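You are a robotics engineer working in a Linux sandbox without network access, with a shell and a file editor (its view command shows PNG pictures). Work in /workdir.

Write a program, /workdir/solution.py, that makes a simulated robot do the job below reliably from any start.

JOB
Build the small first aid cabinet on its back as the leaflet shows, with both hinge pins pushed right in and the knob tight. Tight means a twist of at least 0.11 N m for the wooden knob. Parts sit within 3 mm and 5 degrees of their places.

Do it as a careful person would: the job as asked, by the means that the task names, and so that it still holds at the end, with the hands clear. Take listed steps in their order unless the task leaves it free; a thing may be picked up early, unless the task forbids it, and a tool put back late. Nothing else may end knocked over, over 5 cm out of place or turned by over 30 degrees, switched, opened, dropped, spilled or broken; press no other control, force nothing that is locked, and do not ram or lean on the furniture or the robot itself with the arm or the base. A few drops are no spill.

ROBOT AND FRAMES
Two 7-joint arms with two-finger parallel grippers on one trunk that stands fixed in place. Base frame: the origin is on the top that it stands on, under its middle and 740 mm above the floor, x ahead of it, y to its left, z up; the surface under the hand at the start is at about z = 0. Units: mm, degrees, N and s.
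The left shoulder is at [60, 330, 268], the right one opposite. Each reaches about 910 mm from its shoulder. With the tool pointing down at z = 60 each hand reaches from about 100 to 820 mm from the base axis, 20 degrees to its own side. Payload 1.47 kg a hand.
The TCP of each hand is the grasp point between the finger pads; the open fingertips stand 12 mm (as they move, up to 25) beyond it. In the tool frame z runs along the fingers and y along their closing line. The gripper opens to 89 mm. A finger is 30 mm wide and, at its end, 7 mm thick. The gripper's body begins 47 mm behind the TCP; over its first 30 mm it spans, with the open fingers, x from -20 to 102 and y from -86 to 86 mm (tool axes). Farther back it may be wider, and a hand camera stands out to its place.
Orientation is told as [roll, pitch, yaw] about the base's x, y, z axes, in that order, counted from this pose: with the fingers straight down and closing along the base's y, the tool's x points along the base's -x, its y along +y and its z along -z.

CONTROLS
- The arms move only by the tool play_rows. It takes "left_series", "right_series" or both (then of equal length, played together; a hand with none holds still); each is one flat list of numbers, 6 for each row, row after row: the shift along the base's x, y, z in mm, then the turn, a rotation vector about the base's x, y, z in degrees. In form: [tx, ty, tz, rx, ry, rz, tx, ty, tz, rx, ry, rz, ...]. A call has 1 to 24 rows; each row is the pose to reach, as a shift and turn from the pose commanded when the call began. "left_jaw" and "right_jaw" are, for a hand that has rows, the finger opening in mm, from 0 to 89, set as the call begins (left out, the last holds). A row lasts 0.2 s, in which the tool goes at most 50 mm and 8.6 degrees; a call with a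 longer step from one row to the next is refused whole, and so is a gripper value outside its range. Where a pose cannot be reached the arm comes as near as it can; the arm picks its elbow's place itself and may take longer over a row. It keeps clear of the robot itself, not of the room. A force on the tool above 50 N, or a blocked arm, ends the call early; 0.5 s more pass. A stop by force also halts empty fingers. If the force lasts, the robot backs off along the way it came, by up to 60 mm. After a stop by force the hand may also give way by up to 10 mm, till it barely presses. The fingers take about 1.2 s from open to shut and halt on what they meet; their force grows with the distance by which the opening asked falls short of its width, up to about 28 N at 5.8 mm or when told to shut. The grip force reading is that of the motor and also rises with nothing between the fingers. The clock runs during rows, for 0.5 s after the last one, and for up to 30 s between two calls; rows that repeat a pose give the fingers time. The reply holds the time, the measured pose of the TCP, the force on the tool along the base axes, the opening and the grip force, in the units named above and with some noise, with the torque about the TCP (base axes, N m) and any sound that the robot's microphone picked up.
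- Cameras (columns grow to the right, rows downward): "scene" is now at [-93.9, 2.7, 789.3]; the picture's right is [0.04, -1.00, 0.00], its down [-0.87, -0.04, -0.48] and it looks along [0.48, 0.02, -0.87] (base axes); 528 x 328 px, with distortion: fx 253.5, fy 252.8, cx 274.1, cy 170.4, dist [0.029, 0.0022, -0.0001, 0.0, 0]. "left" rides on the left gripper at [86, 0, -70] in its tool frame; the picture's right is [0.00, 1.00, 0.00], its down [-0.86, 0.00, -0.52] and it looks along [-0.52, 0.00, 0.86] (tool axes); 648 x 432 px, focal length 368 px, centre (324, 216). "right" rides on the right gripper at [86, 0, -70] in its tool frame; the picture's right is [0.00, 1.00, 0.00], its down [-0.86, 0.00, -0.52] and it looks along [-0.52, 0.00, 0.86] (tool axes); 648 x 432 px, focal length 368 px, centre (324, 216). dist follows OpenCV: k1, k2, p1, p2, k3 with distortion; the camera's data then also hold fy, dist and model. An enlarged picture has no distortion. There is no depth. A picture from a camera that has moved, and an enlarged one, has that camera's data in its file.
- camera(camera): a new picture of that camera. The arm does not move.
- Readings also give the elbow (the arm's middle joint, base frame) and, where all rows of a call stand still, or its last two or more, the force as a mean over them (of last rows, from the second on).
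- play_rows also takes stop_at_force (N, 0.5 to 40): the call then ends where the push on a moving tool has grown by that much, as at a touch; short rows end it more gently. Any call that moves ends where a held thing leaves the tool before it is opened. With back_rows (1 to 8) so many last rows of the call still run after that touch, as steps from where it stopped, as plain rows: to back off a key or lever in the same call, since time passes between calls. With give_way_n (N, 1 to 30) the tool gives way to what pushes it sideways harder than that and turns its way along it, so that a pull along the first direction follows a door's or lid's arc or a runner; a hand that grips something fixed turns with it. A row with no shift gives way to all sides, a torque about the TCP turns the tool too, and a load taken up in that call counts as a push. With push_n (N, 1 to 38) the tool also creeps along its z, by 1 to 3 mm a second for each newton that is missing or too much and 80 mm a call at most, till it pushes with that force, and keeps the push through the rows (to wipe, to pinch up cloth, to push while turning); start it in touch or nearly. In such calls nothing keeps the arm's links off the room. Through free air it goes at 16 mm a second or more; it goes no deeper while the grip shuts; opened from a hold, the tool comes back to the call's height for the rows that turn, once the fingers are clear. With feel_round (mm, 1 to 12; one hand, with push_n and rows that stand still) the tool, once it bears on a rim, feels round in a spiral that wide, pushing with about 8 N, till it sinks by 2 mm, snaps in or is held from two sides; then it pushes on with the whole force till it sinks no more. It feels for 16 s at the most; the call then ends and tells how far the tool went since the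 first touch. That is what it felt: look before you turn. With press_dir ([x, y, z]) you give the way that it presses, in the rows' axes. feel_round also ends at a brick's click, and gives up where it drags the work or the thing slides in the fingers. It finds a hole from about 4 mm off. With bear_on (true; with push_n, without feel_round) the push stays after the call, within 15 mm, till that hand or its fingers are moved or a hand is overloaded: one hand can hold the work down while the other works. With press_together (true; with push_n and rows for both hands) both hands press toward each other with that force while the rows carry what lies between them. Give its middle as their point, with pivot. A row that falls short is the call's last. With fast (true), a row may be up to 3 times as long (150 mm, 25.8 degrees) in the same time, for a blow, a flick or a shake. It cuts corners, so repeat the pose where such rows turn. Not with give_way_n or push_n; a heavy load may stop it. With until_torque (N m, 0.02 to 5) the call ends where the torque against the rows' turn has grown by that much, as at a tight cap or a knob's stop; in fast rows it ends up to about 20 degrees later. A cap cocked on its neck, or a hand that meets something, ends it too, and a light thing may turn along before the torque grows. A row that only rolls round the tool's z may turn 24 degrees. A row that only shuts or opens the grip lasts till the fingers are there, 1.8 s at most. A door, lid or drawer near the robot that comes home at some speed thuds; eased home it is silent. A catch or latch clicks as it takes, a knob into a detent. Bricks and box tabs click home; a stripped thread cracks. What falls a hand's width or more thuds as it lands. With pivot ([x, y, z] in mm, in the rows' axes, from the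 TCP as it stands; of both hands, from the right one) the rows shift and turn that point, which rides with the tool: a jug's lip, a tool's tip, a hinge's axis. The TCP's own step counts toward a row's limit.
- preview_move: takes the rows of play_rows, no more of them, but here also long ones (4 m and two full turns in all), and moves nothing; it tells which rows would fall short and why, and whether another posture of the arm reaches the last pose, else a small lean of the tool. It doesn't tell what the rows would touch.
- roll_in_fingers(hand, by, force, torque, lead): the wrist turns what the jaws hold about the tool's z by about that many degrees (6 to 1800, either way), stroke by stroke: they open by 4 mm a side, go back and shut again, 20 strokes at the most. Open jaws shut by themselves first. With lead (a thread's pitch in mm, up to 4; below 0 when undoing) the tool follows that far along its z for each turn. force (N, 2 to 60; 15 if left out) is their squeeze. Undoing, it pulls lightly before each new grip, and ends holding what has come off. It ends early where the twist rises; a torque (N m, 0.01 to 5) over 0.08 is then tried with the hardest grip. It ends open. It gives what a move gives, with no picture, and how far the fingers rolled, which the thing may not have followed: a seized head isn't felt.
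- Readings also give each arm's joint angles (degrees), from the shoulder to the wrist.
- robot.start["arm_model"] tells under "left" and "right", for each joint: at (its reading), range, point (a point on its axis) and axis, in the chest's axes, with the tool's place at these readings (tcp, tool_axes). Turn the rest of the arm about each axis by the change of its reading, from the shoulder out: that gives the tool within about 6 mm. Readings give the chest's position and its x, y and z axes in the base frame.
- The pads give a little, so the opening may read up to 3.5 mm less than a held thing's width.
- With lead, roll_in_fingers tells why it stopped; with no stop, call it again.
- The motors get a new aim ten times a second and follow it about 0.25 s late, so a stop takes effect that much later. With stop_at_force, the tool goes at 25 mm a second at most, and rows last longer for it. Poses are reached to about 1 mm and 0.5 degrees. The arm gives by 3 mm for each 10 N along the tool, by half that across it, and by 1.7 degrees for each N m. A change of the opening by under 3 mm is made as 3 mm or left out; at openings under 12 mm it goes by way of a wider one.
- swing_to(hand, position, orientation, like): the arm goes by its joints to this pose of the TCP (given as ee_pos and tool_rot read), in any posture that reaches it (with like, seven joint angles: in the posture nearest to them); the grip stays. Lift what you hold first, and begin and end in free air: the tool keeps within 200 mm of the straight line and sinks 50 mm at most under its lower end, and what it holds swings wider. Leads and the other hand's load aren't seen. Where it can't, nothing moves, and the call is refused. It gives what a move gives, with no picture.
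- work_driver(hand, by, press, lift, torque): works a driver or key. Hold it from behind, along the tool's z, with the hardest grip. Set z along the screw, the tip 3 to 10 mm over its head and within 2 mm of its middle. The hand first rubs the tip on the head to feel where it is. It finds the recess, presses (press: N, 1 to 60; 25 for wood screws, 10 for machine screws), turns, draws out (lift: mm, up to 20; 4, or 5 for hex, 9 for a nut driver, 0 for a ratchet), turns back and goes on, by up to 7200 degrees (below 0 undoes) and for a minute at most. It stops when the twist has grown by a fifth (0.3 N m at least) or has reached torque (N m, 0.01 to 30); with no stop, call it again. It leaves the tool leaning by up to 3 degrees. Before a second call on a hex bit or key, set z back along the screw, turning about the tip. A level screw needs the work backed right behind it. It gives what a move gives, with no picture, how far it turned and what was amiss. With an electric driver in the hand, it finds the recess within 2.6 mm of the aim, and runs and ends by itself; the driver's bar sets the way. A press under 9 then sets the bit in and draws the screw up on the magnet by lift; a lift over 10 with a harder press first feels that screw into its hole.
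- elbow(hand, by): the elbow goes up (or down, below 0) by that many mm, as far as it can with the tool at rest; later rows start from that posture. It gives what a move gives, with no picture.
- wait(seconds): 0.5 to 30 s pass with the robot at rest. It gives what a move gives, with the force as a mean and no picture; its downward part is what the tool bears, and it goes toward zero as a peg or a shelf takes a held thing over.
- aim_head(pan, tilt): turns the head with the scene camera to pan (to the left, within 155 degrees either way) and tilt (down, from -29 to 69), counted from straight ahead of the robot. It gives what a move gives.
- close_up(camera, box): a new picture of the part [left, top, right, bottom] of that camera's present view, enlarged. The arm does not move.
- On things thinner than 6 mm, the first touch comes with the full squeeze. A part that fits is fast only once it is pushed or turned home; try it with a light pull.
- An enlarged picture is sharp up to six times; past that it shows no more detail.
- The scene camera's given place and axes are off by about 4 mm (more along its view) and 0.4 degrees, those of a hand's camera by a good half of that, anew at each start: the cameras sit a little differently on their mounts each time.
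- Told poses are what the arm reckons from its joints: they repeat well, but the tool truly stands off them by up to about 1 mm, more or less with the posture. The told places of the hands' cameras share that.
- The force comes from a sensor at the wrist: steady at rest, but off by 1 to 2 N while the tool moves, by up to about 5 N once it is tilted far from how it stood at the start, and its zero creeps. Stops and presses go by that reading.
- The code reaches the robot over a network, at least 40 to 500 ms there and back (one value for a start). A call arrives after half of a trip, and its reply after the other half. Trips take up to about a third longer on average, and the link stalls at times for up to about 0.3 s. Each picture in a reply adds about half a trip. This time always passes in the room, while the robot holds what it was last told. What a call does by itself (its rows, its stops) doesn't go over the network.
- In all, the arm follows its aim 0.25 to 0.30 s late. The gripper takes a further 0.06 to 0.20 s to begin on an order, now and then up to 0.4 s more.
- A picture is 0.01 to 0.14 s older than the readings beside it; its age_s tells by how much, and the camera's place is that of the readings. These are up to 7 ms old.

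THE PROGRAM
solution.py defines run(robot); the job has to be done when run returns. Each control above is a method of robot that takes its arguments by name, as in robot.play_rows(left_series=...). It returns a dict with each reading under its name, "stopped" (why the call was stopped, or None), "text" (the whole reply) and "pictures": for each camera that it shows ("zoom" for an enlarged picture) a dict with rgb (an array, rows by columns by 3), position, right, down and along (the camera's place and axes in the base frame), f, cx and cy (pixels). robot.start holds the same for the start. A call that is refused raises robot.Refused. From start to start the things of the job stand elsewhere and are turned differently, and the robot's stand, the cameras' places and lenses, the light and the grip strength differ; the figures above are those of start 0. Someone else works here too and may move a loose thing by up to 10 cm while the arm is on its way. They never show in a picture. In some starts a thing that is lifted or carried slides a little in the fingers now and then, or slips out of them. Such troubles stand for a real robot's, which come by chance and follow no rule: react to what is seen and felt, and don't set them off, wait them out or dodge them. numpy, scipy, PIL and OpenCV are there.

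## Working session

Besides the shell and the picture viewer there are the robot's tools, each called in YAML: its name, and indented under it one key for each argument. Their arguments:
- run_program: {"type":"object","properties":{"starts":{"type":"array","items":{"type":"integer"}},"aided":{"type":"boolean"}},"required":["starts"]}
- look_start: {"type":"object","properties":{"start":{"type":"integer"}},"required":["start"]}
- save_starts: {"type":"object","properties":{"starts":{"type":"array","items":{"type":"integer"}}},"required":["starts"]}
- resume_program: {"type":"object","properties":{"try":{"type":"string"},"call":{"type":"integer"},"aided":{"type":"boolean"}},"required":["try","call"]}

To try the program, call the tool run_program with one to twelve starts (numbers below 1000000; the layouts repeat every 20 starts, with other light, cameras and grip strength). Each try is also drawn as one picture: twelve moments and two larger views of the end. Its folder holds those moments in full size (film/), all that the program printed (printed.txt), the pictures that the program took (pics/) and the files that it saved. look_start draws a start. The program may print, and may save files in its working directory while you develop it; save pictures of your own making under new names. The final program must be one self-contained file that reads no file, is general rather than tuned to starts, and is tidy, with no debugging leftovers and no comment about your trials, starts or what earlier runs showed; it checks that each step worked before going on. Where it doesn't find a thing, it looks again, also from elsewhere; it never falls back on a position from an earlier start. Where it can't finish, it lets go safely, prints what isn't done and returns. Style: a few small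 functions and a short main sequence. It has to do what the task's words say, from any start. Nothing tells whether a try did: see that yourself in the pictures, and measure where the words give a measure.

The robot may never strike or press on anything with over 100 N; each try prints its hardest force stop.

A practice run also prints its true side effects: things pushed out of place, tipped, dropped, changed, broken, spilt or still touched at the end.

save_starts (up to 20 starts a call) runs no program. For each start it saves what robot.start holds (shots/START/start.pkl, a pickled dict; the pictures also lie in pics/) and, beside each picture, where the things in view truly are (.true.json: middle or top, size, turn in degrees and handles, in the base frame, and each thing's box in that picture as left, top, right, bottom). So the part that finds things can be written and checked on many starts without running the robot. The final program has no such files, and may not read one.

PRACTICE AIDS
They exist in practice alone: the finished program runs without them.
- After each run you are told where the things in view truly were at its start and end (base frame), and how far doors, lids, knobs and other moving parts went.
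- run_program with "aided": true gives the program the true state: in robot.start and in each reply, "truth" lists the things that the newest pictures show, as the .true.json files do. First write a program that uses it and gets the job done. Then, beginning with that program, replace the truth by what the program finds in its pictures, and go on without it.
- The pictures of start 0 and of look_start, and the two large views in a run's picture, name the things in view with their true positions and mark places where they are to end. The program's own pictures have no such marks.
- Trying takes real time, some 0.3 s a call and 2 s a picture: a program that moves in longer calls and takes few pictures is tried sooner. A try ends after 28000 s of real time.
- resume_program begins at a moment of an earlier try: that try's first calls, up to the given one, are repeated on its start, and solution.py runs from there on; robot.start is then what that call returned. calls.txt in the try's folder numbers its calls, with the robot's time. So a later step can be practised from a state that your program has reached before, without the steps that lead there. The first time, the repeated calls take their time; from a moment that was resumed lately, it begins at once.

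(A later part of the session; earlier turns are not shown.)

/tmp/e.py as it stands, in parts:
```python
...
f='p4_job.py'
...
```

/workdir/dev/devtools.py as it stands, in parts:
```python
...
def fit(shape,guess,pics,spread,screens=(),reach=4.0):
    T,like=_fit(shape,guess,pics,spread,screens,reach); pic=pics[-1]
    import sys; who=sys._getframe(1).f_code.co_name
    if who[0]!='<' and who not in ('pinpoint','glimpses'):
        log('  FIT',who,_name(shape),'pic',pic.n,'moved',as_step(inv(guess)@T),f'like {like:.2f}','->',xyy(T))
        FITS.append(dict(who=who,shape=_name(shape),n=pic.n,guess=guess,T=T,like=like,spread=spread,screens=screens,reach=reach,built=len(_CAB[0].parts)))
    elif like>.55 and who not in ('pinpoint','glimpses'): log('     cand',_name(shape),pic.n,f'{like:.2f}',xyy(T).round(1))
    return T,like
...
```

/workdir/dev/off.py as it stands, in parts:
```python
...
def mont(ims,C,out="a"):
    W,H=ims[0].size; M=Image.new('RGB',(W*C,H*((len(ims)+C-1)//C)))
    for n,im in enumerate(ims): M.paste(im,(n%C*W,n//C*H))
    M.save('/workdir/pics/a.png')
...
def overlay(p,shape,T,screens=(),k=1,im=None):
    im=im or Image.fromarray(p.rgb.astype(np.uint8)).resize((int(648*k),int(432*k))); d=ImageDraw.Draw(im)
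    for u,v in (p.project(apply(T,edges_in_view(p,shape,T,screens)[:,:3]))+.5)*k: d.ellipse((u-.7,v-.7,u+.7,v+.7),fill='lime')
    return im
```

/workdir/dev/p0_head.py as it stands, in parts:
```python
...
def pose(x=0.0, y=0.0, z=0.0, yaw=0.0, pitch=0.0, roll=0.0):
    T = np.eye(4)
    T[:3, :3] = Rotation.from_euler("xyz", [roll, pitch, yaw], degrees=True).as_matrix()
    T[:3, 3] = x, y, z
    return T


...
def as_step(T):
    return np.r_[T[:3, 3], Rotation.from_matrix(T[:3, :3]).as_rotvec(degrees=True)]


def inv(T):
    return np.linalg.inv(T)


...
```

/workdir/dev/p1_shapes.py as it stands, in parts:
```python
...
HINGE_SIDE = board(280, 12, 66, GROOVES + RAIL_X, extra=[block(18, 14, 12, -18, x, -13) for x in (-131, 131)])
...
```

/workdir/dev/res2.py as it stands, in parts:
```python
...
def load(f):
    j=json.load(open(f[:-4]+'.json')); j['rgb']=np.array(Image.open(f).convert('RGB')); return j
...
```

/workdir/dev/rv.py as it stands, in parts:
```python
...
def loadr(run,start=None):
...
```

```bash
cd /workdir/dev; W=260 ./lg 83 450 1684 1695 | head -24; echo ...; W=260 ./lg 83 450 1720 1725| head; echo ...;  W=200 ./lg 83 450 1951 2060 | grep -v "cand\|pinp" | head -60
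```

```text
 1684.5 r n=3 goal [239.29 -455.24 205.16 0. 21. -90.] err [0.77 0.41 0.66 0.06 -0.1 0.09] F [-0.6 0.9 0.9] M [-0.16 -0.09 -0.04] w 88.8 q7 -131.9 
 1684.5 PIC 144 right [239.7 -456.2 205.5 0.1 20.9 -89.9]
 1684.5 cand PIN 144 0.97 [226.9 -397.1 12.9 0. 0. -116.3]
 1684.5 PREVIEW 16 right hand would fall short: row 6, 16 (row 6: the arm would meet the robot's body; short by 15.0 mm and 0.0 degrees; another posture of the arm reaches the last pose)
 1684.5 no reach right [218.95 -413.2 32.94 0. 0. 63.73]
 1684.5 >> take right hinge pin
 1688.8 r n=1 {'right_jaw': 22.0} goal [239.7 -456.2 205.5 0.1 20.9 -89.9] err [-0. -0.1 0. 0. -0. 0.] F [-0.6 1.2 0.9] M [-0.19 -0.09 -0.04] w 21.6 q7 -131.9 
 1690.7 r n=5 goal [227.8 -395.27 190. 0. 0. -116.27] err [-0.6 -0.3 -0.3 -0. -0.1 -0.13] F [-0.2 0.9 1.4] M [-0.11 -0.04 -0.01] w 21.6 q7 -93.0 
 1692.6 r n=5 goal [227.8 -395.27 97.94 0. 0. -116.27] err [0.43 0.1 -0.04 -0.1 0.1 -0.03] F [-0.5 1. 1.] M [-0.15 -0.08 -0.01] w 21.6 q7 -101.7 
 1692.6 PIC 145 right [227.7 -395.7 97.9 -0.1 0.1 -116.3]
 1692.6 FIT straddle PIN pic 145 moved [0.85 -0.79 -0.17 -0. 0. -0.57] like 0.84 -> [225.83 -397.47 12.77 -0. 0. -116.84]
 1694.2 r n=3 goal [217.7 -413.54 87.77 -0. 0. -116.84] err [-20.48 0.96 10.23 -0.1 0.1 0.54] F [-0.7 1. 0.7] M [-0.14 -0.11 -0.01] w 21.6 q7 -101.7 right hand out of reach, approached as far as the arm can: row 1 (row 1: the arm would meet the robot's body; s
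 1694.2 TROUBLE the right hand does not get through
 1694.2 PREVIEW 17 right hand would fall short: row 6, 17 (row 6: the arm would meet the robot's body; short by 98.0 mm and 0.0 degrees; another posture of the arm reaches the last pose)
 1694.2 no reach right [217.03 -417.1 32.56 0. -10. 63.73]
 1694.2 PREVIEW 14 right hand would fall short: row 3, 4, 5, 6 (row 3: the arm would meet the robot's body; short by 50.0 mm and 0.0 degrees; another posture of the arm reaches the last pose)
 1694.2 no reach right [217.03 -417.1 32.56 0. 10. -116.27]
 1694.2 PREVIEW 17 right hand would fall short: row 6 (row 6: the arm would meet the robot's body; short by 98.0 mm and 0.0 degrees; another posture of the arm reaches the last pose)
 1694.2 no reach right [220.87 -409.31 32.56 0. 10. 63.73]
 1694.2 PREVIEW 14 right hand would fall short: row 3 (row 3: the arm would meet the robot's body; short by 85.0 mm and 0.0 degrees; another posture of the arm reaches the last pose)
 1694.2 no reach right [220.87 -409.31 32.56 0. -10. -116.27]
 1694.2 PREVIEW 16 right hand would fall short: row 6, 16 (row 6: the arm would meet the robot's body; short by 89.0 mm and 0.0 degrees; another posture of the arm reaches the last pose)
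 1694.2 no reach right [215.9 -419.38 31.98 0. -16. 63.73]
 1694.2 PREVIEW 14 right hand would fall short: row 3, 4, 5, 6 (row 3: the arm would meet the robot's body; short by 36.0 mm and 0.0 degrees; another posture of the arm reaches the last pose)
...
 1720.7 l n=5 goal [238.44 -373.72 88.95 0. -16. -116.27] err [-0.43 -0.13 -0.86 -0.16 0.1 -0.22] F [1.5 -0.1 -2.6] M [-0.08 0.27 -0.04] w 22.1 q7 116.9 
 1720.7 PIC 146 left [238.4 -373.5 88. -0.1 -15.9 -116.5]
 1720.7 FIT straddle PIN pic 146 moved [2.67 -1.15 -0.06 -0. -0. -1.2] like 0.82 -> [224.7 -398.94 12.89 -0. -0. -117.46]
 1723.1 l n=3 goal [226.57 -395.35 84.79 -0. -16. -117.46] err [0.37 0.02 -0.93 0.03 0.2 0.45] F [1.5 0.2 -2.4] M [-0.09 0.26 -0.04] w 22.1 q7 122.0 
 1724.9 l n=13 touch=6 goal [219.31 -409.35 31.13 -0.1 -15.8 -117.] err [-0.37 -0.07 45.49 -0. -0. 0.] F [1.4 0.2 -2.2] M [-0.09 0.26 -0.04] w 22.1 q7 128.1 left hand out of reach, approached as far as the arm can: row 3 (row 3: the arm would meet the other ar
 1724.9 TROUBLE the fingers met something beside the hinge pin
 1724.9 >> rake hinge pin
...
 1951.4 r n=3 goal [289.92 123.34 168.32 0. 31. -90.] err [-0.14 -0.32 -0.46 0.15 0.1 0.26] F [-1.1 0.7 1.4] M [-0.17 -0.14 -0.11] w 60.0 q7 -67.5 
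 1951.4 PIC 157 right [289.6 123.7 168. 0.3 31.1 -89.7]
 1951.4 FIT refit joined pic 157 moved [-0.15 -0.48 0.13 -0.02 0.01 -0.04] like 0.81 -> [386.12 21.16 12.13 -0.02 0.01 -90.52]
 1951.4 FIT pin_gap PIN pic 157 moved [0.59 0.03 -0.02 0. 0. 0.01] like 0.05 -> [290.78 208.11 83.98 0. 0. 89.49]
 1951.4 LIKE PIN 157 0.10
 1951.4 GAP -1 pic 157 None shift 0.2 truth
 1951.4 >> hunt right hinge pin
 1953.6 r n=1 {'right_jaw': 89.0} goal [289.6 123.7 168. 0.3 31.1 -89.7] err [-0.05 0.2 0.09 0.05 -0. -0.09] F [-1. 0.6 1.4] M [-0.16 -0.14 -0.1] w 88.8 q7 -67.5 
 1956.2 r n=1 goal [289.8 123.7 190. 0.3 31.1 -89.8] err [0.48 0.5 0.17 0.1 0. 0.] F [-1.3 0.5 1.8] M [-0.18 -0.16 -0.11] w 88.8 q7 -66.2 
 1961.2 r n=15 goal [276.23 -449.26 228.84 0. 6. -180.] err [0.32 -0.56 0.1 -0.52 0.1 0.2] F [-0.8 0.8 1.5] M [-0.11 -0.1 -0.04] w 88.8 q7 -35.0 
 1962.7 r n=3 goal [276.23 -449.26 228.84 0. 6. -180.] err [-0.06 -0.26 -0.14 0.22 0.1 -0.2] F [-1.2 1.2 1.4] M [-0.16 -0.15 -0.03] w 88.8 q7 -35.0 
 1962.7 PIC 158 right [276.3 -449. 228.7 0.2 6.1 179.8]
 1967.0 r n=13 goal [239.26 -523.77 228.84 0. 6. -90.] err [-0.06 0.04 -0.14 0.2 -0.4 0.] F [-0.9 1.4 1.3] M [-0.2 -0.13 -0.05] w 88.8 q7 -121.9 
 1970.0 r n=3 goal [239.26 -523.77 228.84 0. 6. -90.] err [0.23 0.14 -0.01 0.11 -0. -0.1] F [-0.9 1.1 1.7] M [-0.18 -0.13 -0.03] w 88.8 q7 -131.7 
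 1970.0 PIC 159 right [239.4 -524. 228.8 0.1 6. -90.1]
 1976.3 r n=6 goal [239.26 -303.77 228.84 0. 6. -90.] err [-0.26 -0.96 -0.16 0.08 -0.5 0.2] F [-1.3 0.8 1.4] M [-0.13 -0.19 -0.04] w 88.8 q7 -104.5 
 1977.8 r n=3 goal [239.26 -303.77 228.84 0. 6. -90.] err [0.28 1.44 0.49 -0.37 0.4 -0.3] F [-0.8 1.1 1.5] M [-0.16 -0.13 -0.05] w 88.8 q7 -104.5 
 1977.8 PIC 160 right [240.7 -304.1 229.3 -0.4 6.4 -90.3]
 1977.8 HUNTED hinge pin [226. -397.4 12. 0. 0. -117.] truth [([231.0, -386.0, 13.0], -118.0, 1)]
 1977.8 PREVIEW 17 right hand would fall short: row 6, 17 (row 6: the arm would meet the robot's body; short by 15.0 mm and 0.0 degrees; another posture of the arm reaches the last pose)
 1977.8 no reach right [217.85 -413.45 31.98 0. 0. 62.96]
 1977.8 >> take right hinge pin
 1986.0 r n=1 {'right_jaw': 22.0} goal [240.7 -304.1 229.3 -0.4 6.4 -90.3] err [0.02 -0.1 -0.2 0. -0. -0.] F [-1.2 1. 1.5] M [-0.16 -0.18 -0.05] w 22.3 q7 -104.5 
 1987.7 r n=4 goal [226.94 -395.64 190. 0. 0. -117.04] err [0.25 -0.59 0.1 -0. 0.1 0.04] F [-0.8 1.3 1.5] M [-0.17 -0.13 -0.04] w 22.3 q7 -95.2 
 1990.8 r n=5 goal [226.94 -395.64 96.98 0. 0. -117.04] err [0.02 0.53 0.02 0.2 -0.1 0.24] F [-1.1 1.1 1.8] M [-0.14 -0.16 -0.04] w 22.3 q7 -39.5 
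 1990.8 PIC 161 right [227.4 -395.9 97. 0.2 -0.1 -116.8]
 1990.8 FIT straddle PIN pic 161 moved [-1.15 -0.41 -0.31 0. 0.01 -0.09] like 0.81 -> [226.18 -396.21 11.67 0. 0.01 -117.13]
 1992.8 r n=3 goal [217.97 -412.24 86.67 0. 0.01 -117.13] err [-0.45 -0.53 -0.17 0.3 -0.11 -0.17] F [-1. 1.4 1.9] M [-0.19 -0.16 -0.02] w 22.3 q7 -44.7 
 1996.3 r n=13 touch=6 goal [217.7 -411.59 31.5 0.3 -0.1 -117.3] err [0.41 0.1 0.7 -0.2 0. 0.1] F [-1.5 1. 5.1] M [-0.09 -0.17 0.] w 22.1 q7 -45.4 
 1998.0 r n=1 {'right_jaw': 0.0} goal [217.97 -412.23 31.67 0. 0.01 -117.13] err [0. -0.3 0.43 0.1 -0.01 -0.07] F [-1.7 1.1 6.1] M [-0.14 -0.13 -0.03] w 11.5 q7 -45.6 
 2001.6 r n=7 touch=15 goal [217.73 -412.11 62.43 0. -0.01 -117.2] err [0.36 -0.08 -1.33 0.1 -0.09 0.] F [-0.9 0.9 1.4] M [-0.12 -0.13 -0.03] w 11.5 q7 -48.6 
 2001.6 slide hinge pin 0
 2009.3 r n=23 touch=4 goal [306.73 -318.15 61.77 0. -0.05 -102.88] err [0.38 -0.56 0.23 -0.2 -0.05 0.28] F [-1. 1. 1.6] M [-0.13 -0.17 -0.01] w 11.5 q7 -29.3 
 2009.3 slide hinge pin 0
 2015.0 r n=20 touch=4 goal [383.79 -236.84 62.43 0. -0.01 -90.52] err [-0.54 0.21 0.07 -0. 0.01 -0.38] F [-0.8 1.1 1.4] M [-0.16 -0.12 -0.02] w 11.5 q7 -28.0 
 2015.0 slide hinge pin 0
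 2020.9 r n=14 touch=4 goal [383.79 -236.84 138.43 0. -0.01 -90.52] err [0.26 0.01 -0.03 0.1 0.11 0.02] F [-0.7 1. 1.4] M [-0.14 -0.11 -0.05] w 11.5 q7 -51.3 
 2020.9 slide hinge pin 0
 2028.7 r n=23 touch=4 goal [323.25 -121.92 138.39 0.01 -0.01 -90.52] err [-0.51 -0.66 -0.39 0.09 0.01 0.02] F [-0.7 1. 1.5] M [-0.14 -0.1 -0.03] w 11.5 q7 -43.7 
 2028.7 slide hinge pin 0
 2030.4 r n=4 touch=4 goal [314.97 -106.21 138.43 0. -0.01 -90.52] err [0.09 0.13 0.37 0.1 0.01 0.02] F [-1. 1. 1.7] M [-0.14 -0.16 -0.02] w 11.5 q7 -41.8 
 2030.4 slide hinge pin 0
 2035.9 r n=23 touch=4 goal [315.24 -80.68 138.53 0.03 -0. 141.74] err [-0.44 -0.19 -0.43 -0.13 0. 0.16] F [-1. 1.1 1.7] M [-0.13 -0.15 -0.03] w 11.5 q7 81.5 
 2035.9 slide hinge pin 0
 2038.8 r n=10 touch=4 goal [315.29 -70.2 138.43 0. -0.01 89.48] err [0.5 0.5 -0.13 -0.1 0.21 -0.08] F [-1. 1.1 1.4] M [-0.14 -0.15 -0.03] w 11.5 q7 134.6 
 2038.8 slide hinge pin 0
 2045.0 r n=23 touch=4 goal [301.74 58.94 138.37 -0.05 0.09 89.44] err [-0.04 -0.26 0.53 0.05 0.11 -0.04] F [-1. 0.9 1.8] M [-0.1 -0.18 -0.04] w 11.5 q7 150.1 
 2045.0 slide hinge pin 0
 2050.6 r n=20 touch=4 goal [290.47 170.03 138.43 0. -0.01 89.48] err [-0.73 -0.44 -0.13 -0. -0.29 -0.08] F [-1. 0.9 1.5] M [-0.12 -0.15 -0.03] w 11.5 q7 160.8 
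 2050.6 slide hinge pin 0
 2051.7 r n=1 {'right_jaw': 0.0} goal [290.9 169.3 138.3 0. -0.3 89.4] err [0. 0.1 0.2 0. -0. 0.1] F [-0.9 1.1 1.8] M [-0.15 -0.14 -0.02] w 11.5 q7 160.8 
 2053.6 r n=5 goal [290.61 147.26 146.38 0. -0.3 89.5] err [-0.07 0.71 -0.18 -0. 0. -0.1] F [-1.2 1.1 1.7] M [-0.13 -0.19 -0.03] w 11.5 q7 159.0 
 2053.6 PIC 162 right [289.9 147.2 146.2 0. -0.3 89.4]
 2053.6 INHAND hinge pin 162 [-12.3 0.6 0.4] tilt 10
 2053.6 FIT refit joined pic 162 moved [0.96 -0.85 -0.28 -0.01 -0.03 0.06] like 0.47 -> [385.27 20.21 11.72 -0.01 -0.03 -90.46]
 2057.2 r n=11 goal [309.79 209.82 138.43 -0. -0.01 89.54] err [0.08 -0.21 -0.53 0. 0.11 -0.14] F [-1.1 0.9 1.4] M [-0.1 -0.19 -0.03] w 11.5 q7 161.5 
 2059.5 r n=7 touch=6 goal [310. 209.9 112.9 0. 0.1 89.4] err [0.6 0.11 0.2 0. -0. -0.] F [-1.2 1. 1.7] M [-0.12 -0.19 -0.03] w 11.5 q7 161.9 
```

```bash
cd /workdir/dev; cat > held2.py <<'E'
from rv import *
P,D=loadr(83,450); pic=P[37]; load=pic.tool@pic.held@pose(z=-40); ims=[]
fs=[fit(HINGE_SIDE,load@pose(x),[pic],(4,0.3,4,0.05,2,0.3)) for x in range(-20,21,5)]
for T,l in fs: print(as_step(inv(load)@T).round(1),round(l,2))
T=max(fs,key=lambda f:f[1])[0]
mont([overlay(pic,HINGE_SIDE,T,(),k=1.4),overlay(pic,HINGE_SIDE,load@pose(7.2,0,5.2),(),k=1.4)],2)
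E
python3 held2.py; grep -n "def board" -A16 p1_shapes.py
```

```text
[ -7.1   0.6 -14.7   0.   -6.5  -1.1] 0.44
[ -7.9   0.9 -11.9   0.  -10.3  -0.8] 0.48
[ -5.9   0.9 -12.5   0.   -9.5  -0.7] 0.52
[ 10.9   0.9 -17.7  -0.   -4.4  -0.7] 0.28
[  8.6   0.5 -11.3   0.   -9.1  -1. ] 0.05
[ 12.9   0.4 -12.3   0.   -7.5  -1. ] 0.26
[19.8  0.3 -8.2  0.  -9.4 -1. ] 0.62
[19.9  0.3 -8.3  0.  -9.5 -1. ] 0.62
[ 23.3   0.6 -10.7   0.   -8.3  -0.9] 0.51
43:def board(length, thick, height, cuts=(), cut_width=13, cut_depth=5, extra=()):
44-    """A board on edge, with grooves or notches at the given places in its +y face."""
45-    corners = rectangle(length, thick)
46-    for x in sorted(cuts, reverse=True):
47-        a, b, c, d = rectangle(cut_width, cut_depth, x, (thick - cut_depth) / 2)
48-        corners[-1:-1] = c, b, a, d
49-    return Shape([outline(corners, gap=3)], [block(length, thick, 0, -height), *extra])
50-
51-
52-def turned(profile, tint, frame=np.eye(4)):
53-    """The contour, for any eye, of a round piece given by (radius, z) from foot to top."""
54-    profile = np.array(profile, float)
55-    normals = unit(np.diff(profile, axis=0))[:, ::-1] * (1, -1)
56-    angles = np.linspace(0, 2 * np.pi, 36, endpoint=False)
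57-    radial = np.c_[np.cos(angles), np.sin(angles), 0 * angles]
58-
59-    def contour(eye):
```

View /workdir/pics/a.png

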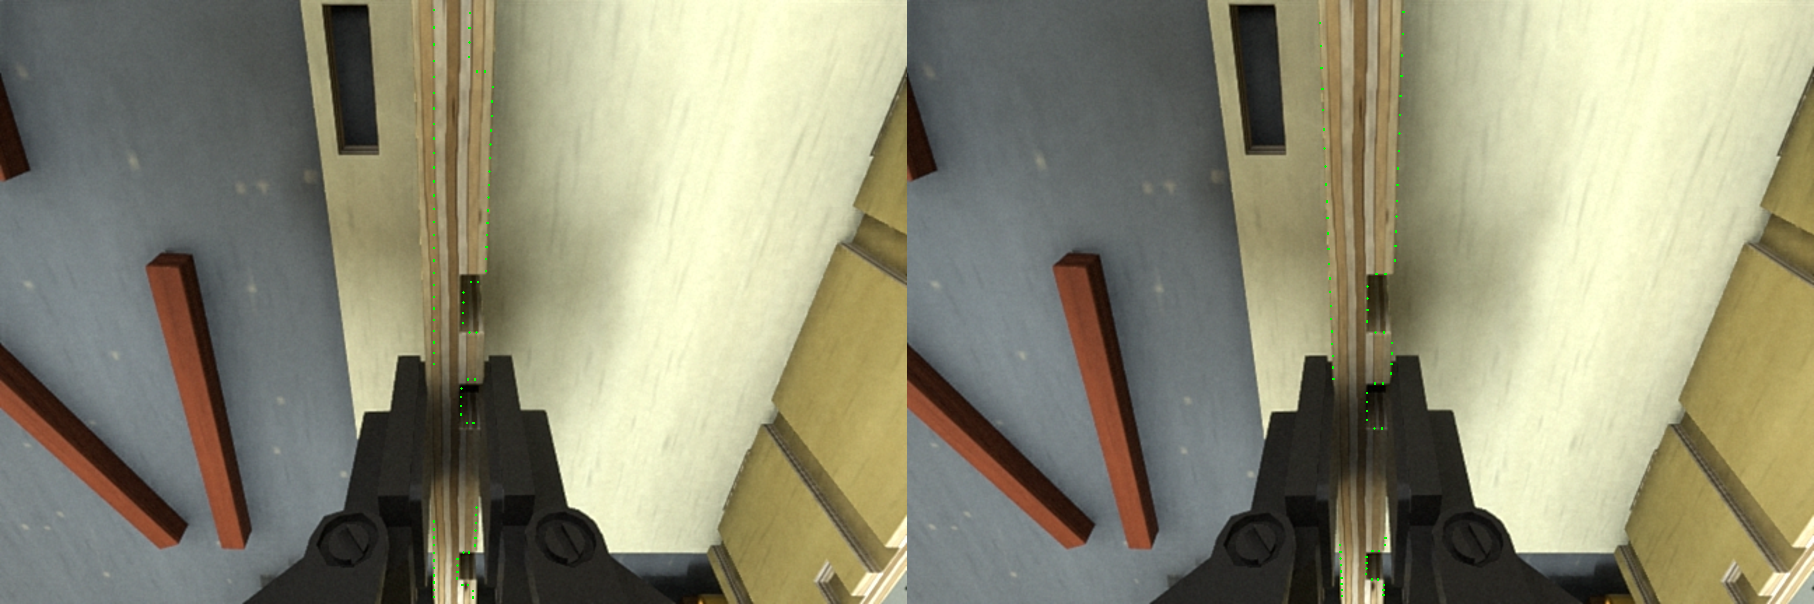

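```bash
cd /workdir/dev; grep -n "def " p4_job.py; grep -n "def sight_board" -A32 p4_job.py; cat held2.py
```

```text
26:def lookouts(hand, point, away, skip=0, tilt=10):
37:def in_view(shape, T, pic):
41:def sightings(shape, height, pic, sure):
48:def mistaken(part, T, pics):
53:def find(hand, cabinet, part, count, skip):
65:def glimpses(part, pic, screens):
76:def settled(T):
82:def toppled(T):
86:def pinpoint(shape, T, pics, screens):
88:    def second(U):
103:def either_way_up(part, T, pics):
110:def hunt(hand, cabinet, part, spot, skip):
127:    def __init__(self):
130:    def covers(self, points):
136:    def clearance(self, T):
140:    def screens(self):
143:    def includes(self, shape, T):
149:    def locate(self, hand):
160:    def refit(self, hand, pic, spread=(3, 3, 0.2, 0.05, 0.05, 1)):
170:def calibrate(hand, cabinet):
193:def hand_points():
202:def grasp_at(part, turn, pitch=0, roll=0):
208:def way(leaflet, cabinet, part, T, goal):
222:def straddle(hand, cabinet, part, T, grasp):
237:def take(hand, cabinet, part, T, grasp):
248:def slide_of_board(hand):
259:def carry(hand, corners):
278:def feasible(hand, cabinet, part, path):
285:def manners(hands, cabinet, part, T, place, aside):
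301:def fetch(hands, cabinet, part, T, place, aside=np.eye(4)):
315:def rake(hands, cabinet, part, T):
332:def put_back(hand):
346:def line_up(hand, cabinet):
354:def sight_board(hand):
365:def touch_down(hand, rest, force=2):
373:def probe(hand, mouth, tries=35):
387:def insert(hand, cabinet, place):
405:def check(hand, cabinet, part, place):
421:def fit_board(hands, cabinet, part, place, T):
429:def fit_door(hands, cabinet, part, place, T):
431:    def hinged(x, lift, ajar=14, slant=0):
453:def feed(hand, cabinet, place):
463:def start_pin(hand, cabinet, place):
482:def gap_in_brass(pic, T):
491:def pin_gap(hand, cabinet, place):
502:def seat_pin(hand, cabinet, place):
520:def fit_pin(hands, cabinet, part, place, T):
531:def stand_up(hand, cabinet, part, T):
547:def fit_knob(hands, cabinet, part, place, T):
573:def measure_door(hand, cabinet):
584:def straighten_door(hand, cabinet, slack):
626:def persist(hands, action, attempts=10):
639:def look_for(hand, cabinet, part, place, count, attempt):
657:def add(hands, cabinet, step, count, attempt):
667:def true_up(hand, cabinet, attempt):
675:def run(robot):
354:def sight_board(hand):
355-    """A board that has slid far down in the fingers may also have gone lengthwise; this allows for that."""
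356-    slid = slide_of_board(hand)
357-    if slid > 18:
358-        load, pic = hand.now() @ hand.held @ pose(z=-slid), hand.look()
359-        T, like = max((fit(hand.part.shape, load @ pose(x), [pic], (4, 0.3, 4, 0.05, 2, 0.3))
360-                       for x in range(-20, 21, 5)), key=lambda f: f[1])
361-        if like > 0.6:
362-            hand.held = hand.held @ pose(apply(inv(load), T[:3, 3])[0])
363-
364-
365-def touch_down(hand, rest, force=2):
366-    """Lowers the load till it rests at a pose; that tells how low it hangs, even if it has slid in the fingers."""
367-    hand.shift_load(pose(z=max(hand.offset(rest)[2], 12)) @ rest, stride=8)
368-    if not hand.push((0, 0, -hand.offset(rest)[2] - 6), force, stride=1.8):
369-        raise Trouble(f"the {hand.part.name} meets nothing")
370-    hand.held = pose(z=-hand.offset(rest)[2]) @ hand.held
371-
372-
373-def probe(hand, mouth, tries=35):
374-    """Pecks at the likeliest spots round a pose till the load sinks; each miss makes its surroundings less likely."""
375-    spots = np.mgrid[-3.4:3.5:0.2, -2:2.1:0.2, -0.8:0.81:0.2].reshape(3, -1).T
376-    odds = np.exp(-0.5 * np.sum((spots / (1.0, 0.6, 0.25)) ** 2, axis=1))
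377-    for _ in range(tries):
378-        x, y, yaw = spots[odds.argmax()]
379-        hand.peck(mouth @ pose(x, y, 2.5, yaw) @ inv(hand.held), (0, 0, -7.5), 2)
380-        now = hand.offset(mouth)
381-        if now[2] < -3.5:
382-            return True
383-        odds *= 1 - 0.85 * np.exp(-0.5 * np.sum(((spots - now[[0, 1, 5]]) / (0.5, 0.4, 0.3)) ** 2, axis=1))
384-    return False
385-
386-
from rv import *
P,D=loadr(83,450); pic=P[37]; load=pic.tool@pic.held@pose(z=-40); ims=[]
fs=[fit(HINGE_SIDE,load@pose(x),[pic],(4,0.3,4,0.05,2,0.3)) for x in range(-20,21,5)]
for T,l in fs: print(as_step(inv(load)@T).round(1),round(l,2))
T=max(fs,key=lambda f:f[1])[0]
mont([overlay(pic,HINGE_SIDE,T,(),k=1.4),overlay(pic,HINGE_SIDE,load@pose(7.2,0,5.2),(),k=1.4)],2)
```

```bash
cd /workdir/dev; sed -n 186,425p p4_job.py; cat held.py
```

```text
# ---------------------------------------------------------------- taking and carrying things

LAST_LOOK, PITCHES = pose(-20, 0, 65), (0, 10, -10, 16, -16)


def hand_points():
    """Points on the outside of a hand that is ready to grip a rail."""
    heights = np.r_[-21:35:4, 35:43, 60]
    widths = np.interp(heights, [-25, -18, 12, 16, 35, 42, 60], [18, 25, 25, 30, 46, 63, 56])
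    flanks = [(x * (15 if z < 12 else 18), s * y, z)
              for x in (-1, 0, 1) for s in (-1, 1) for y, z in zip(widths, heights)]
    return flanks + list(itertools.product(range(-102, 0, 10), range(-40, 41, 10), [45]))


def grasp_at(part, turn, pitch=0, roll=0):
    """The hand's pose from the part's. It leans about the fingertips, which must keep off the table."""
    rise = np.sin(np.radians(np.abs([pitch, roll]))) @ (15, 11) * (part.shape in (RAIL, KNOB))
    return pose(part.grasp[0], 0, part.grasp[1] - 25 + rise, 0, pitch, roll) @ pose(z=25, yaw=turn)


def way(leaflet, cabinet, part, T, goal):
    """The corners of a low way: up from T, through the part's gates, round, and on to above the goal."""
    gates, corners = [leaflet.before(cabinet.pose @ pose(*gate)) for gate in part.gates], [T]
    if cabinet.covers(T[:3, 3] * (1, 1, 0)):
        gates = [pose(*gates[-1][:3, 3], yaw_of(T))]
    elif cabinet.covers(np.linspace(T[:3, 3], gates[0][:3, 3]) * (1, 1, 0)):
        del gates[:-1]
    for gate in gates:
        corners.append(gate @ pose(yaw=180 * (abs(wrap(yaw_of(gate) - yaw_of(corners[-1]))) > 90)))
    corners[0] = pose(*T[:2, 3], max(gates[0][2, 3], T[2, 3] + 10), yaw_of(T))
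    goal = cabinet.pose @ goal
    return corners + [pose(*spot[:2, 3], gates[-1][2, 3], yaw_of(goal)) for spot in (gates[-1], goal)]


def straddle(hand, cabinet, part, T, grasp):
    """Lowers the open fingers round a part after a last look; gives the pose at which that showed it."""
    hand.grip(part.width + 10)
    hand.travel(T @ grasp @ LAST_LOOK)
    pic, screens = hand.look(), cabinet.screens()
    T, like = fit(part.shape, T, [pic], TOPPLED if toppled(T) else LOOSE, screens)
    if like < 0.35 and likeness(part.shape, T, pic, screens, np.max) < 0.85:  # the short ends alone may be faint
        raise Trouble(f"the {part.name} is not where it was seen")
    hand.move(T @ grasp @ pose(z=55))
    hand.push(-55 * (T @ grasp)[:3, 2], 6)
    if hand.gap(T @ grasp) > 2.5:
        raise Blocked(f"the fingers met something beside the {part.name}")
    return T


def take(hand, cabinet, part, T, grasp):
    T = straddle(hand, cabinet, part, T, grasp)
    if abs(hand.grip(0, T @ grasp) - part.width) > 2:
        hand.grip(part.width + 10)
        part.last = T
        raise Trouble(f"the fingers missed the {part.name}")
    held = inv(hand.now()) @ T
    hand.held = pose(held[0, 3], 0, held[2, 3], 180 * (held[1, 1] < 0), np.degrees(np.arctan2(-held[2, 0], held[2, 2])))
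    hand.part = part


def slide_of_board(hand):
    """How far a board has slid down in the fingers: the lower it hangs, the narrower it looks between them."""
    if hand.held[2, 3] < 5:  # anything else is held by the fingertips, where that does not show
        return 0
    heights = np.arange(-14, 12, 2)
    across, light = hand.light_across_fingers(heights)
    between = np.maximum.accumulate(~light, 1) & np.maximum.accumulate(~light[:, ::-1], 1)[:, ::-1]
    spans = np.ptp(across) * np.mean(light & between, 1) / (70 - heights)
    return min(hand.part.width / max(np.percentile(spans, 75), 0.01) - 70 + hand.held[2, 3], 40)


def carry(hand, corners):
    """Takes the load slowly through the corners, and higher if it is seen to have slid or meets something."""
    lift = 0
    for corner in corners:
        hand.raise_elbow()
        for _ in range(14):
            goal = pose(z=lift) @ corner @ inv(hand.held)
            if hand.gap(goal) < 2:
                break
            path = hand.line(hand.now(), goal, 6, 6)[:22]
            met = hand.play(path + path[-1:], stop_at_force=15 if corner is corners[0] else 4)
            while (slid := slide_of_board(hand) - lift) > 5 or met:
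                rise = max(1.25 * slid, 4)  # one end may hang lower still
                hand.push((0, 0, rise), 15)
                lift, met = lift + rise, False
        else:
            raise Trouble(f"the {hand.part.name} does not get through")


def feasible(hand, cabinet, part, path):
    """Whether a hand has room to grip a part at the first pose of a path, and gets along it."""
    opening = part.width + 10
    return (not cabinet.covers(apply(path[0], hand_points())) and hand.room([path[0] @ LAST_LOOK], opening) > ROOM
            and hand.reaches(opening, *path))


def manners(hands, cabinet, part, T, place, aside):
    """Yields the (hand, part's pose, grasp, turned place) by which a part can be brought:
    a deep grip, the nearer hand, upright and with the least twist first."""
    hands = sorted(hands, key=lambda hand: distance(T, hand.shoulder))
    rolls = (0, 8, -8) if part.shape is RAIL else (0,)
    rises = (0, 20) if part.grasp[1] < -5 else (0,)
    lies = [pose(*T[:3, 3], yaw) for yaw in (90, 50, 15)] if part.shape is KNOB else [T]
    for rise, roll, (hand, other), pitch, lie in itertools.product(rises, rolls, (hands, hands[::-1]), PITCHES, lies):
        other.park()
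        ways = [(pose(z=rise) @ grasp_at(part, turn, pitch, roll), P, way(hand.leaflet, cabinet, part, lie, P @ aside))
                for turn in (0, 180) for P in (place @ pose(yaw=same) for same in part.alike)]
        for grasp, P, corners in sorted(ways, key=lambda w: max(abs(hand.twist(U @ w[0])) for U in w[2])):
            if feasible(hand, cabinet, part, [U @ grasp for U in [lie, *corners]]):
                yield hand, lie, grasp, P


def fetch(hands, cabinet, part, T, place, aside=np.eye(4)):
    """Brings a part to above and aside of its place. Gives the hand, and the place turned as the part is held."""
    for hand, lie, grasp, P in itertools.islice(manners(hands, cabinet, part, T, place, aside), 8):
        with suppress(Blocked):
            take(hand, cabinet, part, lie, grasp)
        if hand.part:
            hand.way = way(hand.leaflet, cabinet, part, hand.now() @ hand.held, P @ aside)
            carry(hand, hand.way)
            return hand, P
    if part.shape in (RAIL, PIN):
        rake(hands, cabinet, part, T)
    raise Trouble(f"no hand can bring the {part.name} from where it lies")


def rake(hands, cabinet, part, T):
    """Slides a part away from the cabinet or the robot: a rail with the hand leaning far over, a pin end to end."""
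    holds = [(side, grasp_at(part, turn, roll=side * angle))
             for angle in (13, 17, 21, 25, 28) for side in (1, -1) for turn in (0, 180)]
    if part.shape is PIN:
        part, holds = replace(part, width=54), [(side, pose(-12, -9 * side, 18, 90 * side)) for side in (1, -1)]
    for (side, grasp), stroke, (hand, other) in itertools.product(holds, (35, 15), (hands, hands[::-1])):
        other.park()
        shift = -side * stroke * level(T)[:3, 1]
        end = pose(*shift) @ T @ grasp
        if feasible(hand, cabinet, part, [T @ grasp, end, pose(z=160) @ end]):
            with suppress(Blocked):
                take(hand, cabinet, part, T, grasp)
                hand.push(shift, 8)
                return hand.let_go()


def put_back(hand):
    """Sets what the hand holds down, if it can where it came from."""
    with suppress(Trouble):
        if hand.part:
            load, back = hand.now() @ hand.held, hand.way[::-1]
            back = back[np.argmin([distance(load, U[:3, 3]) for U in back]):]
            carry(hand, [pose(z=max((back[0] - load)[2, 3], 0)) @ load, *back])
    if hand.part:
        hand.push((0, 0, 20 - hand.now()[2, 3]), 5)
        hand.let_go()


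# ---------------------------------------------------------------- putting things in

def line_up(hand, cabinet):
    """Brings the cabinet's pose up to date with a look past the load, from a little behind."""
    hand.grip(0)
    hand.move(hand.now() @ pose(-22, 0, 8), stride=8)
    if not cabinet.refit(hand, hand.look()):
        raise Trouble("the cabinet is not where it was seen")


def sight_board(hand):
    """A board that has slid far down in the fingers may also have gone lengthwise; this allows for that."""
    slid = slide_of_board(hand)
    if slid > 18:
        load, pic = hand.now() @ hand.held @ pose(z=-slid), hand.look()
        T, like = max((fit(hand.part.shape, load @ pose(x), [pic], (4, 0.3, 4, 0.05, 2, 0.3))
                       for x in range(-20, 21, 5)), key=lambda f: f[1])
        if like > 0.6:
            hand.held = hand.held @ pose(apply(inv(load), T[:3, 3])[0])


def touch_down(hand, rest, force=2):
    """Lowers the load till it rests at a pose; that tells how low it hangs, even if it has slid in the fingers."""
    hand.shift_load(pose(z=max(hand.offset(rest)[2], 12)) @ rest, stride=8)
    if not hand.push((0, 0, -hand.offset(rest)[2] - 6), force, stride=1.8):
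        raise Trouble(f"the {hand.part.name} meets nothing")
    hand.held = pose(z=-hand.offset(rest)[2]) @ hand.held


def probe(hand, mouth, tries=35):
    """Pecks at the likeliest spots round a pose till the load sinks; each miss makes its surroundings less likely."""
    spots = np.mgrid[-3.4:3.5:0.2, -2:2.1:0.2, -0.8:0.81:0.2].reshape(3, -1).T
    odds = np.exp(-0.5 * np.sum((spots / (1.0, 0.6, 0.25)) ** 2, axis=1))
    for _ in range(tries):
        x, y, yaw = spots[odds.argmax()]
        hand.peck(mouth @ pose(x, y, 2.5, yaw) @ inv(hand.held), (0, 0, -7.5), 2)
        now = hand.offset(mouth)
        if now[2] < -3.5:
            return True
        odds *= 1 - 0.85 * np.exp(-0.5 * np.sum(((spots - now[[0, 1, 5]]) / (0.5, 0.4, 0.3)) ** 2, axis=1))
    return False


def insert(hand, cabinet, place):
    """Lets the load straight down into its place, and presses it home."""
    part = hand.part
    for _ in range(2):
        view = inv(cabinet.pose) @ hand.now()
        line_up(hand, cabinet)
        sight_board(hand)
        target = cabinet.pose @ place
        touch_down(hand, target @ pose(0, 4, part.depth))
        if probe(hand, target @ pose(z=part.depth)):
            hand.push((0, 0, -hand.offset(target)[2] - 4), 8)
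            if -1.7 < hand.offset(target)[2] < 2:
                return
        hand.push((0, 0, part.depth + 10 - hand.offset(target)[2]), 15)
        hand.move(cabinet.pose @ view, stride=8)
    raise Trouble(f"the {part.name} does not go in")


def check(hand, cabinet, part, place):
    """Looks from one side, if need be also from the other, whether the part sits in its place."""
    hand.grip(60)
    over, screens = pose(z=20) @ hand.now(), cabinet.screens()
    for side in np.array([60, -60]) * np.sign(apply(inv(over), cabinet.pose[:3, 3])[1]):
        hand.move(over @ pose(y=side))
        pic = hand.look()
        cabinet.parts.append((part.shape, place))
        cabinet.refit(hand, pic)
        T, _ = fit(part.shape, cabinet.pose @ place, [pic], (1.5, 1.5, 1, 0.05, 0.3, 0.5), screens, reach=2)
        if likeness(part.shape, T, pic, screens, np.max) > 0.5:
            return
        cabinet.parts.pop()
    raise Trouble(f"the {part.name} is not in its place")


def fit_board(hands, cabinet, part, place, T):
    beside = pose(y=30 * (len(cabinet.parts) < 3))  # a side would hide its own mortises
    hand, place = fetch(hands, cabinet, part, T, place, beside)
    insert(hand, cabinet, place)
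    hand.let_go()
from rv import *
import re
parts={p.name:p for p in (PLAIN_PART,HINGE_PART,END_PART,SHELF_PART,DIVIDER_PART,RAIL_PART)}
def measure(part,pic,H):
    T,like=max((fit(part.shape,H@pose(x),[pic],(4,0.3,1,0.05,2,0.3)) for x in range(-15,16,5)),key=lambda f:f[1])
    return apply(inv(H),T[:3,3]),like,fit(part.shape,H,[pic],(.1,0.3,1,0.05,2,0.3))[1]
for a in sys.argv[1:]:
    run,s=a.split(':'); P,D=loadr(int(run),s)
    for f in D['fits']:
        if f['who']!='refit': continue
        d=D['pics'][f['n']]
        if d['part'] not in parts: continue
        pic=P[f['n']]; part=parts[d['part']]; H=pic.tool@pic.held
        c=[x for x in pic.truth if part.name.split()[-1] in x['name']]
        x=min(c,key=lambda x:np.linalg.norm(x['centre']-H[:3,3])); tr=apply(inv(H),x['centre'])
        dz=tr[2]-{'shelf':-28.7,'end board':-32.7,'divider':-24.7,'rail':-6,'plain side':-38,'hinge side':-32}[part.name]
        if abs(dz)>3: H=H@pose(z=dz)
        m,l,l0=measure(part,pic,H)
        print(a,f['n'],part.name,'true x %.1f dz %.1f'%(tr[0],dz),'meas',m.round(1),'like %.2f / %.2f'%(l,l0))
```

```bash
cd /workdir/dev; cat p3_hands.py
```

```text
# ---------------------------------------------------------------- hands

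TRAVEL_HEIGHT, ROOM = 190, 14
EASY_POSTURE = [-34, -32, 0, 135, 0, 78, -124]


def finger_reach(opening):
    """How far the fingertips stand beyond the grasp point."""
    return np.interp(opening, [12, 30, 45, 60, 70, 89], [25.2, 25, 23.8, 21, 18.5, 12])


def hull(opening):
    """Points round a hand: its fingers, its camera, its body and the wrist."""
    fingers = [(x, s * y, z) for x in (-18, 18) for s in (-1, 1)
               for y, z in ((opening / 2 + 8, -25), (opening / 3 + 56, 42), (opening / 3 + 56, 75))]
    rings = [apply(pose(yaw=yaw), (np.interp(z, [45, 160, 200], [40, 50, 65]), 0, z))
             for yaw in range(0, 360, 30) for z in range(45, 300, 30)]
    return fingers + rings + list(itertools.product((-104, -70), (-22, 22), (45, 95)))


class Hand:
    """One arm. Its pose has z up along the fingers, y along their closing line, and the camera towards -x."""

    def __init__(self, robot, name, leaflet):
        self.robot, self.name, self.leaflet = robot, name, leaflet
        self.side = 1 if name == "left" else -1
        self.shoulder = np.array([60, 330 * self.side])
        self.reading = robot.start
        self.mount = inv(self.now()) @ camera_pose(robot.start["pictures"][name])
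        self.part = self.held = self.way = None  # what it holds, how, and by which way

    def read(self, key):
        return np.array(self.reading[f"{self.name}_{key}"])

    def now(self):
        return pose(*self.read("ee_pos"), *self.read("tool_rot")[::-1])

    def gap(self, goal):
        """The largest of the mm and degrees by which the hand is off a pose."""
        return np.abs(as_step(inv(goal) @ self.now())).max()

    def outward(self, T):
        """The direction from the shoulder to a pose."""
        return np.degrees(np.arctan2(*(T[:2, 3] - self.shoulder)[::-1]))

    def twist(self, T):
        """How far the wrist is from mid-range at a pose; near a half turn, on the side where it is now."""
        bias = 0.1 * self.side * self.read("joint angles")[6]
        return bias + wrap(yaw_of(T) - self.outward(T) - 180 - bias)

    def between(self, start, goal, share):
        """A pose on the straight way to a goal, with the wrist turning within its range."""
        first, last = (self.outward(T) + 180 + self.twist(T) for T in (start, goal))
        lean = pose(yaw=-first) @ start
        tilt = as_step(pose(yaw=-last) @ goal @ inv(lean))[3:]
        T = pose(yaw=first + share * (last - first)) @ nudge(np.r_[0, 0, 0, share * tilt]) @ lean
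        T[:3, 3] = start[:3, 3] + share * (goal - start)[:3, 3]
        return T

    def line(self, start, goal, stride, turn=7.0):
        half = as_step(inv(start) @ self.between(start, goal, 0.5))
        count = int(2 * max(np.linalg.norm(half[:3]) / stride, np.linalg.norm(half[3:]) / turn)) + 1
        return [self.between(start, goal, (i + 1) / count) for i in range(count)]

    def route(self, goal):
        """The corners of a way up, over everything on the table, and down to a goal."""
        return [pose(z=max(TRAVEL_HEIGHT - T[2, 3], 0)) @ T for T in (self.now(), goal)] + [goal]

    def series(self, poses):
        now, rows = self.now(), [np.zeros(6)]
        for T in poses:
            turn = as_step(T @ inv(now))[3:]
            turn = min(turn, turn - 360 * unit(turn), key=lambda v: np.linalg.norm(v - rows[-1][3:]))
            rows.append(np.r_[(T - now)[:3, 3], turn])
        return {f"{self.name}_series": np.round(rows[1:], 2).ravel().tolist()}

    def room(self, poses, opening):
        """How far the hand keeps from the leaflet and the wall at the poses."""
        points = hull(opening)
        return min(self.leaflet.clearance(apply(T, points)) for T in poses)

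    def reaches(self, opening, goal, *further):
        """Whether the hand can travel to a goal and on through further poses."""
        corners = [self.now(), *self.route(goal), *further]
        fine, coarse = ([T for a, b in zip(corners, corners[1:]) for T in self.line(a, b, *steps)]
                        for steps in ((15, 7), (200, 60)))
        try:
            return (self.room(fine, opening) > ROOM
                    and "short" not in self.robot.preview_move(**self.series(coarse))["text"])
        except self.robot.Refused:
            return False

    def play(self, poses, **options):
        """Goes through the poses, a row each; tells whether that was stopped."""
        self.reading = self.robot.play_rows(**self.series(poses), **options)
        if self.part:
            self.part.last = self.now() @ self.held
            if self.read("grip_width") < self.part.width - 4:
                part, self.part = self.part, None
                self.grip(part.width + 10)  # or the fingers might catch it again and drag it along
                raise Trouble(f"the {part.name} slipped out of the fingers")
        return bool(self.reading["stopped"])

    def move(self, goal, stride=40.0, settle=2):
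        """A straight move through free air."""
        path = self.line(self.now(), goal, stride) + [goal] * settle
        for i in range(0, len(path), 22):
            poses = path[i:i + 22]
            if self.play(poses) or self.gap(poses[-1]) > 8:
                raise Blocked(f"the {self.name} hand does not get through")

    def push(self, shift, force, stride=5.0):
        """A slow shift that ends where it meets that force; tells whether it did."""
        goal = pose(*shift) @ self.now()
        stride = max(stride, np.linalg.norm(shift) / 21)
        return self.play(self.line(self.now(), goal, stride) + [goal], stop_at_force=force)

    def peck(self, start, shift, force, stride=1.5):
        """A push from a pose close by. The arm makes no tiny steps, hence the detour."""
        detour = pose(z=4) @ start @ pose(yaw=1.5)
        path = self.line(start, pose(*shift) @ start, stride)
        return self.play([*self.line(self.now(), detour, 40), start, start, *path, path[-1]], stop_at_force=force)

    def shift_load(self, goal, stride=40.0):
        self.move(goal @ inv(self.held), stride)

    def offset(self, target):
        """Where the load is, along and about the axes of its target."""
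        return as_step(inv(target) @ self.now() @ self.held)

    def raise_elbow(self):
        """Turning the hand swings the elbow aside bit by bit, till a joint runs out of room; this undoes that."""
        if abs(self.read("joint angles")[2]) > 20:
            self.reading = self.robot.elbow(hand=self.name, by=300)

    def travel(self, goal):
        for T in self.route(goal):
            if T is goal or self.gap(T) > 2:
                self.raise_elbow()
                self.move(T, settle=2 * (T is goal))

    def park(self):
        """Goes aside, and there into a posture that leaves all joints room."""
        aside = pose(310, 500 * self.side, 300, 90 * self.side)
        with suppress(Blocked):
            if self.gap(aside) > 5:
                self.travel(aside)
        if self.now()[2, 3] < TRAVEL_HEIGHT - 10:
            self.push(20 * unit(self.now()[:3, 3]), 10)  # away from the trunk
            raise Trouble(f"the {self.name} hand does not get up")
        if self.gap(aside) > 5 or np.abs(self.read("joint angles") - EASY_POSTURE).max() > 20:
            self.reading = self.robot.swing_to(hand=self.name, position=aside[:3, 3].tolist(),
                                               orientation=[0, 0, 90 * self.side], like=EASY_POSTURE)

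    def grip(self, opening, at=None):
        self.play([self.now() if at is None else at], **{f"{self.name}_jaw": float(opening)})
        return float(self.read("grip_width"))

    def let_go(self):
        self.part = None
        self.grip(min(self.read("grip_width") + 8, 89))
        self.move(pose(z=60) @ self.now(), stride=20)

    def look(self):
        half = self.read("grip_width") / 2
        fingers = [block(34, 18, 47, -finger_reach(2 * half) - 2, 0, s * (half + 8)) for s in (-1, 1)]
        links = [block(36, 28, 47, 8, 0, s * (half + 13)) for s in (-1, 1)]
        data = self.robot.camera(camera=self.name)["pictures"][self.name]
        return Picture(data, self.now() @ self.mount, [(self.now(), np.array(fingers + links))])

    def light_across_fingers(self, heights):
        """Places along the closing line, and at which of them a new picture shows other than the black fingers."""
        across, pic = np.arange(-14, 14, 0.05), self.look()
        red = pic.colours(pic.project(apply(self.now(), [[(-15, y, z) for y in across] for z in heights])))[..., 0]
        return across, red > 1.5 * np.percentile(red, 10) + 11

    def viewpoint(self, target, away, yaw, tilt=10.0):
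        """The pose from which the camera looks at a point, tilt degrees forward of straight down."""
        T = pose(yaw=yaw * self.side, pitch=31 - tilt)
        T[:3, 3] = target - apply(T @ self.mount, (0, 0, away))
        return T
```

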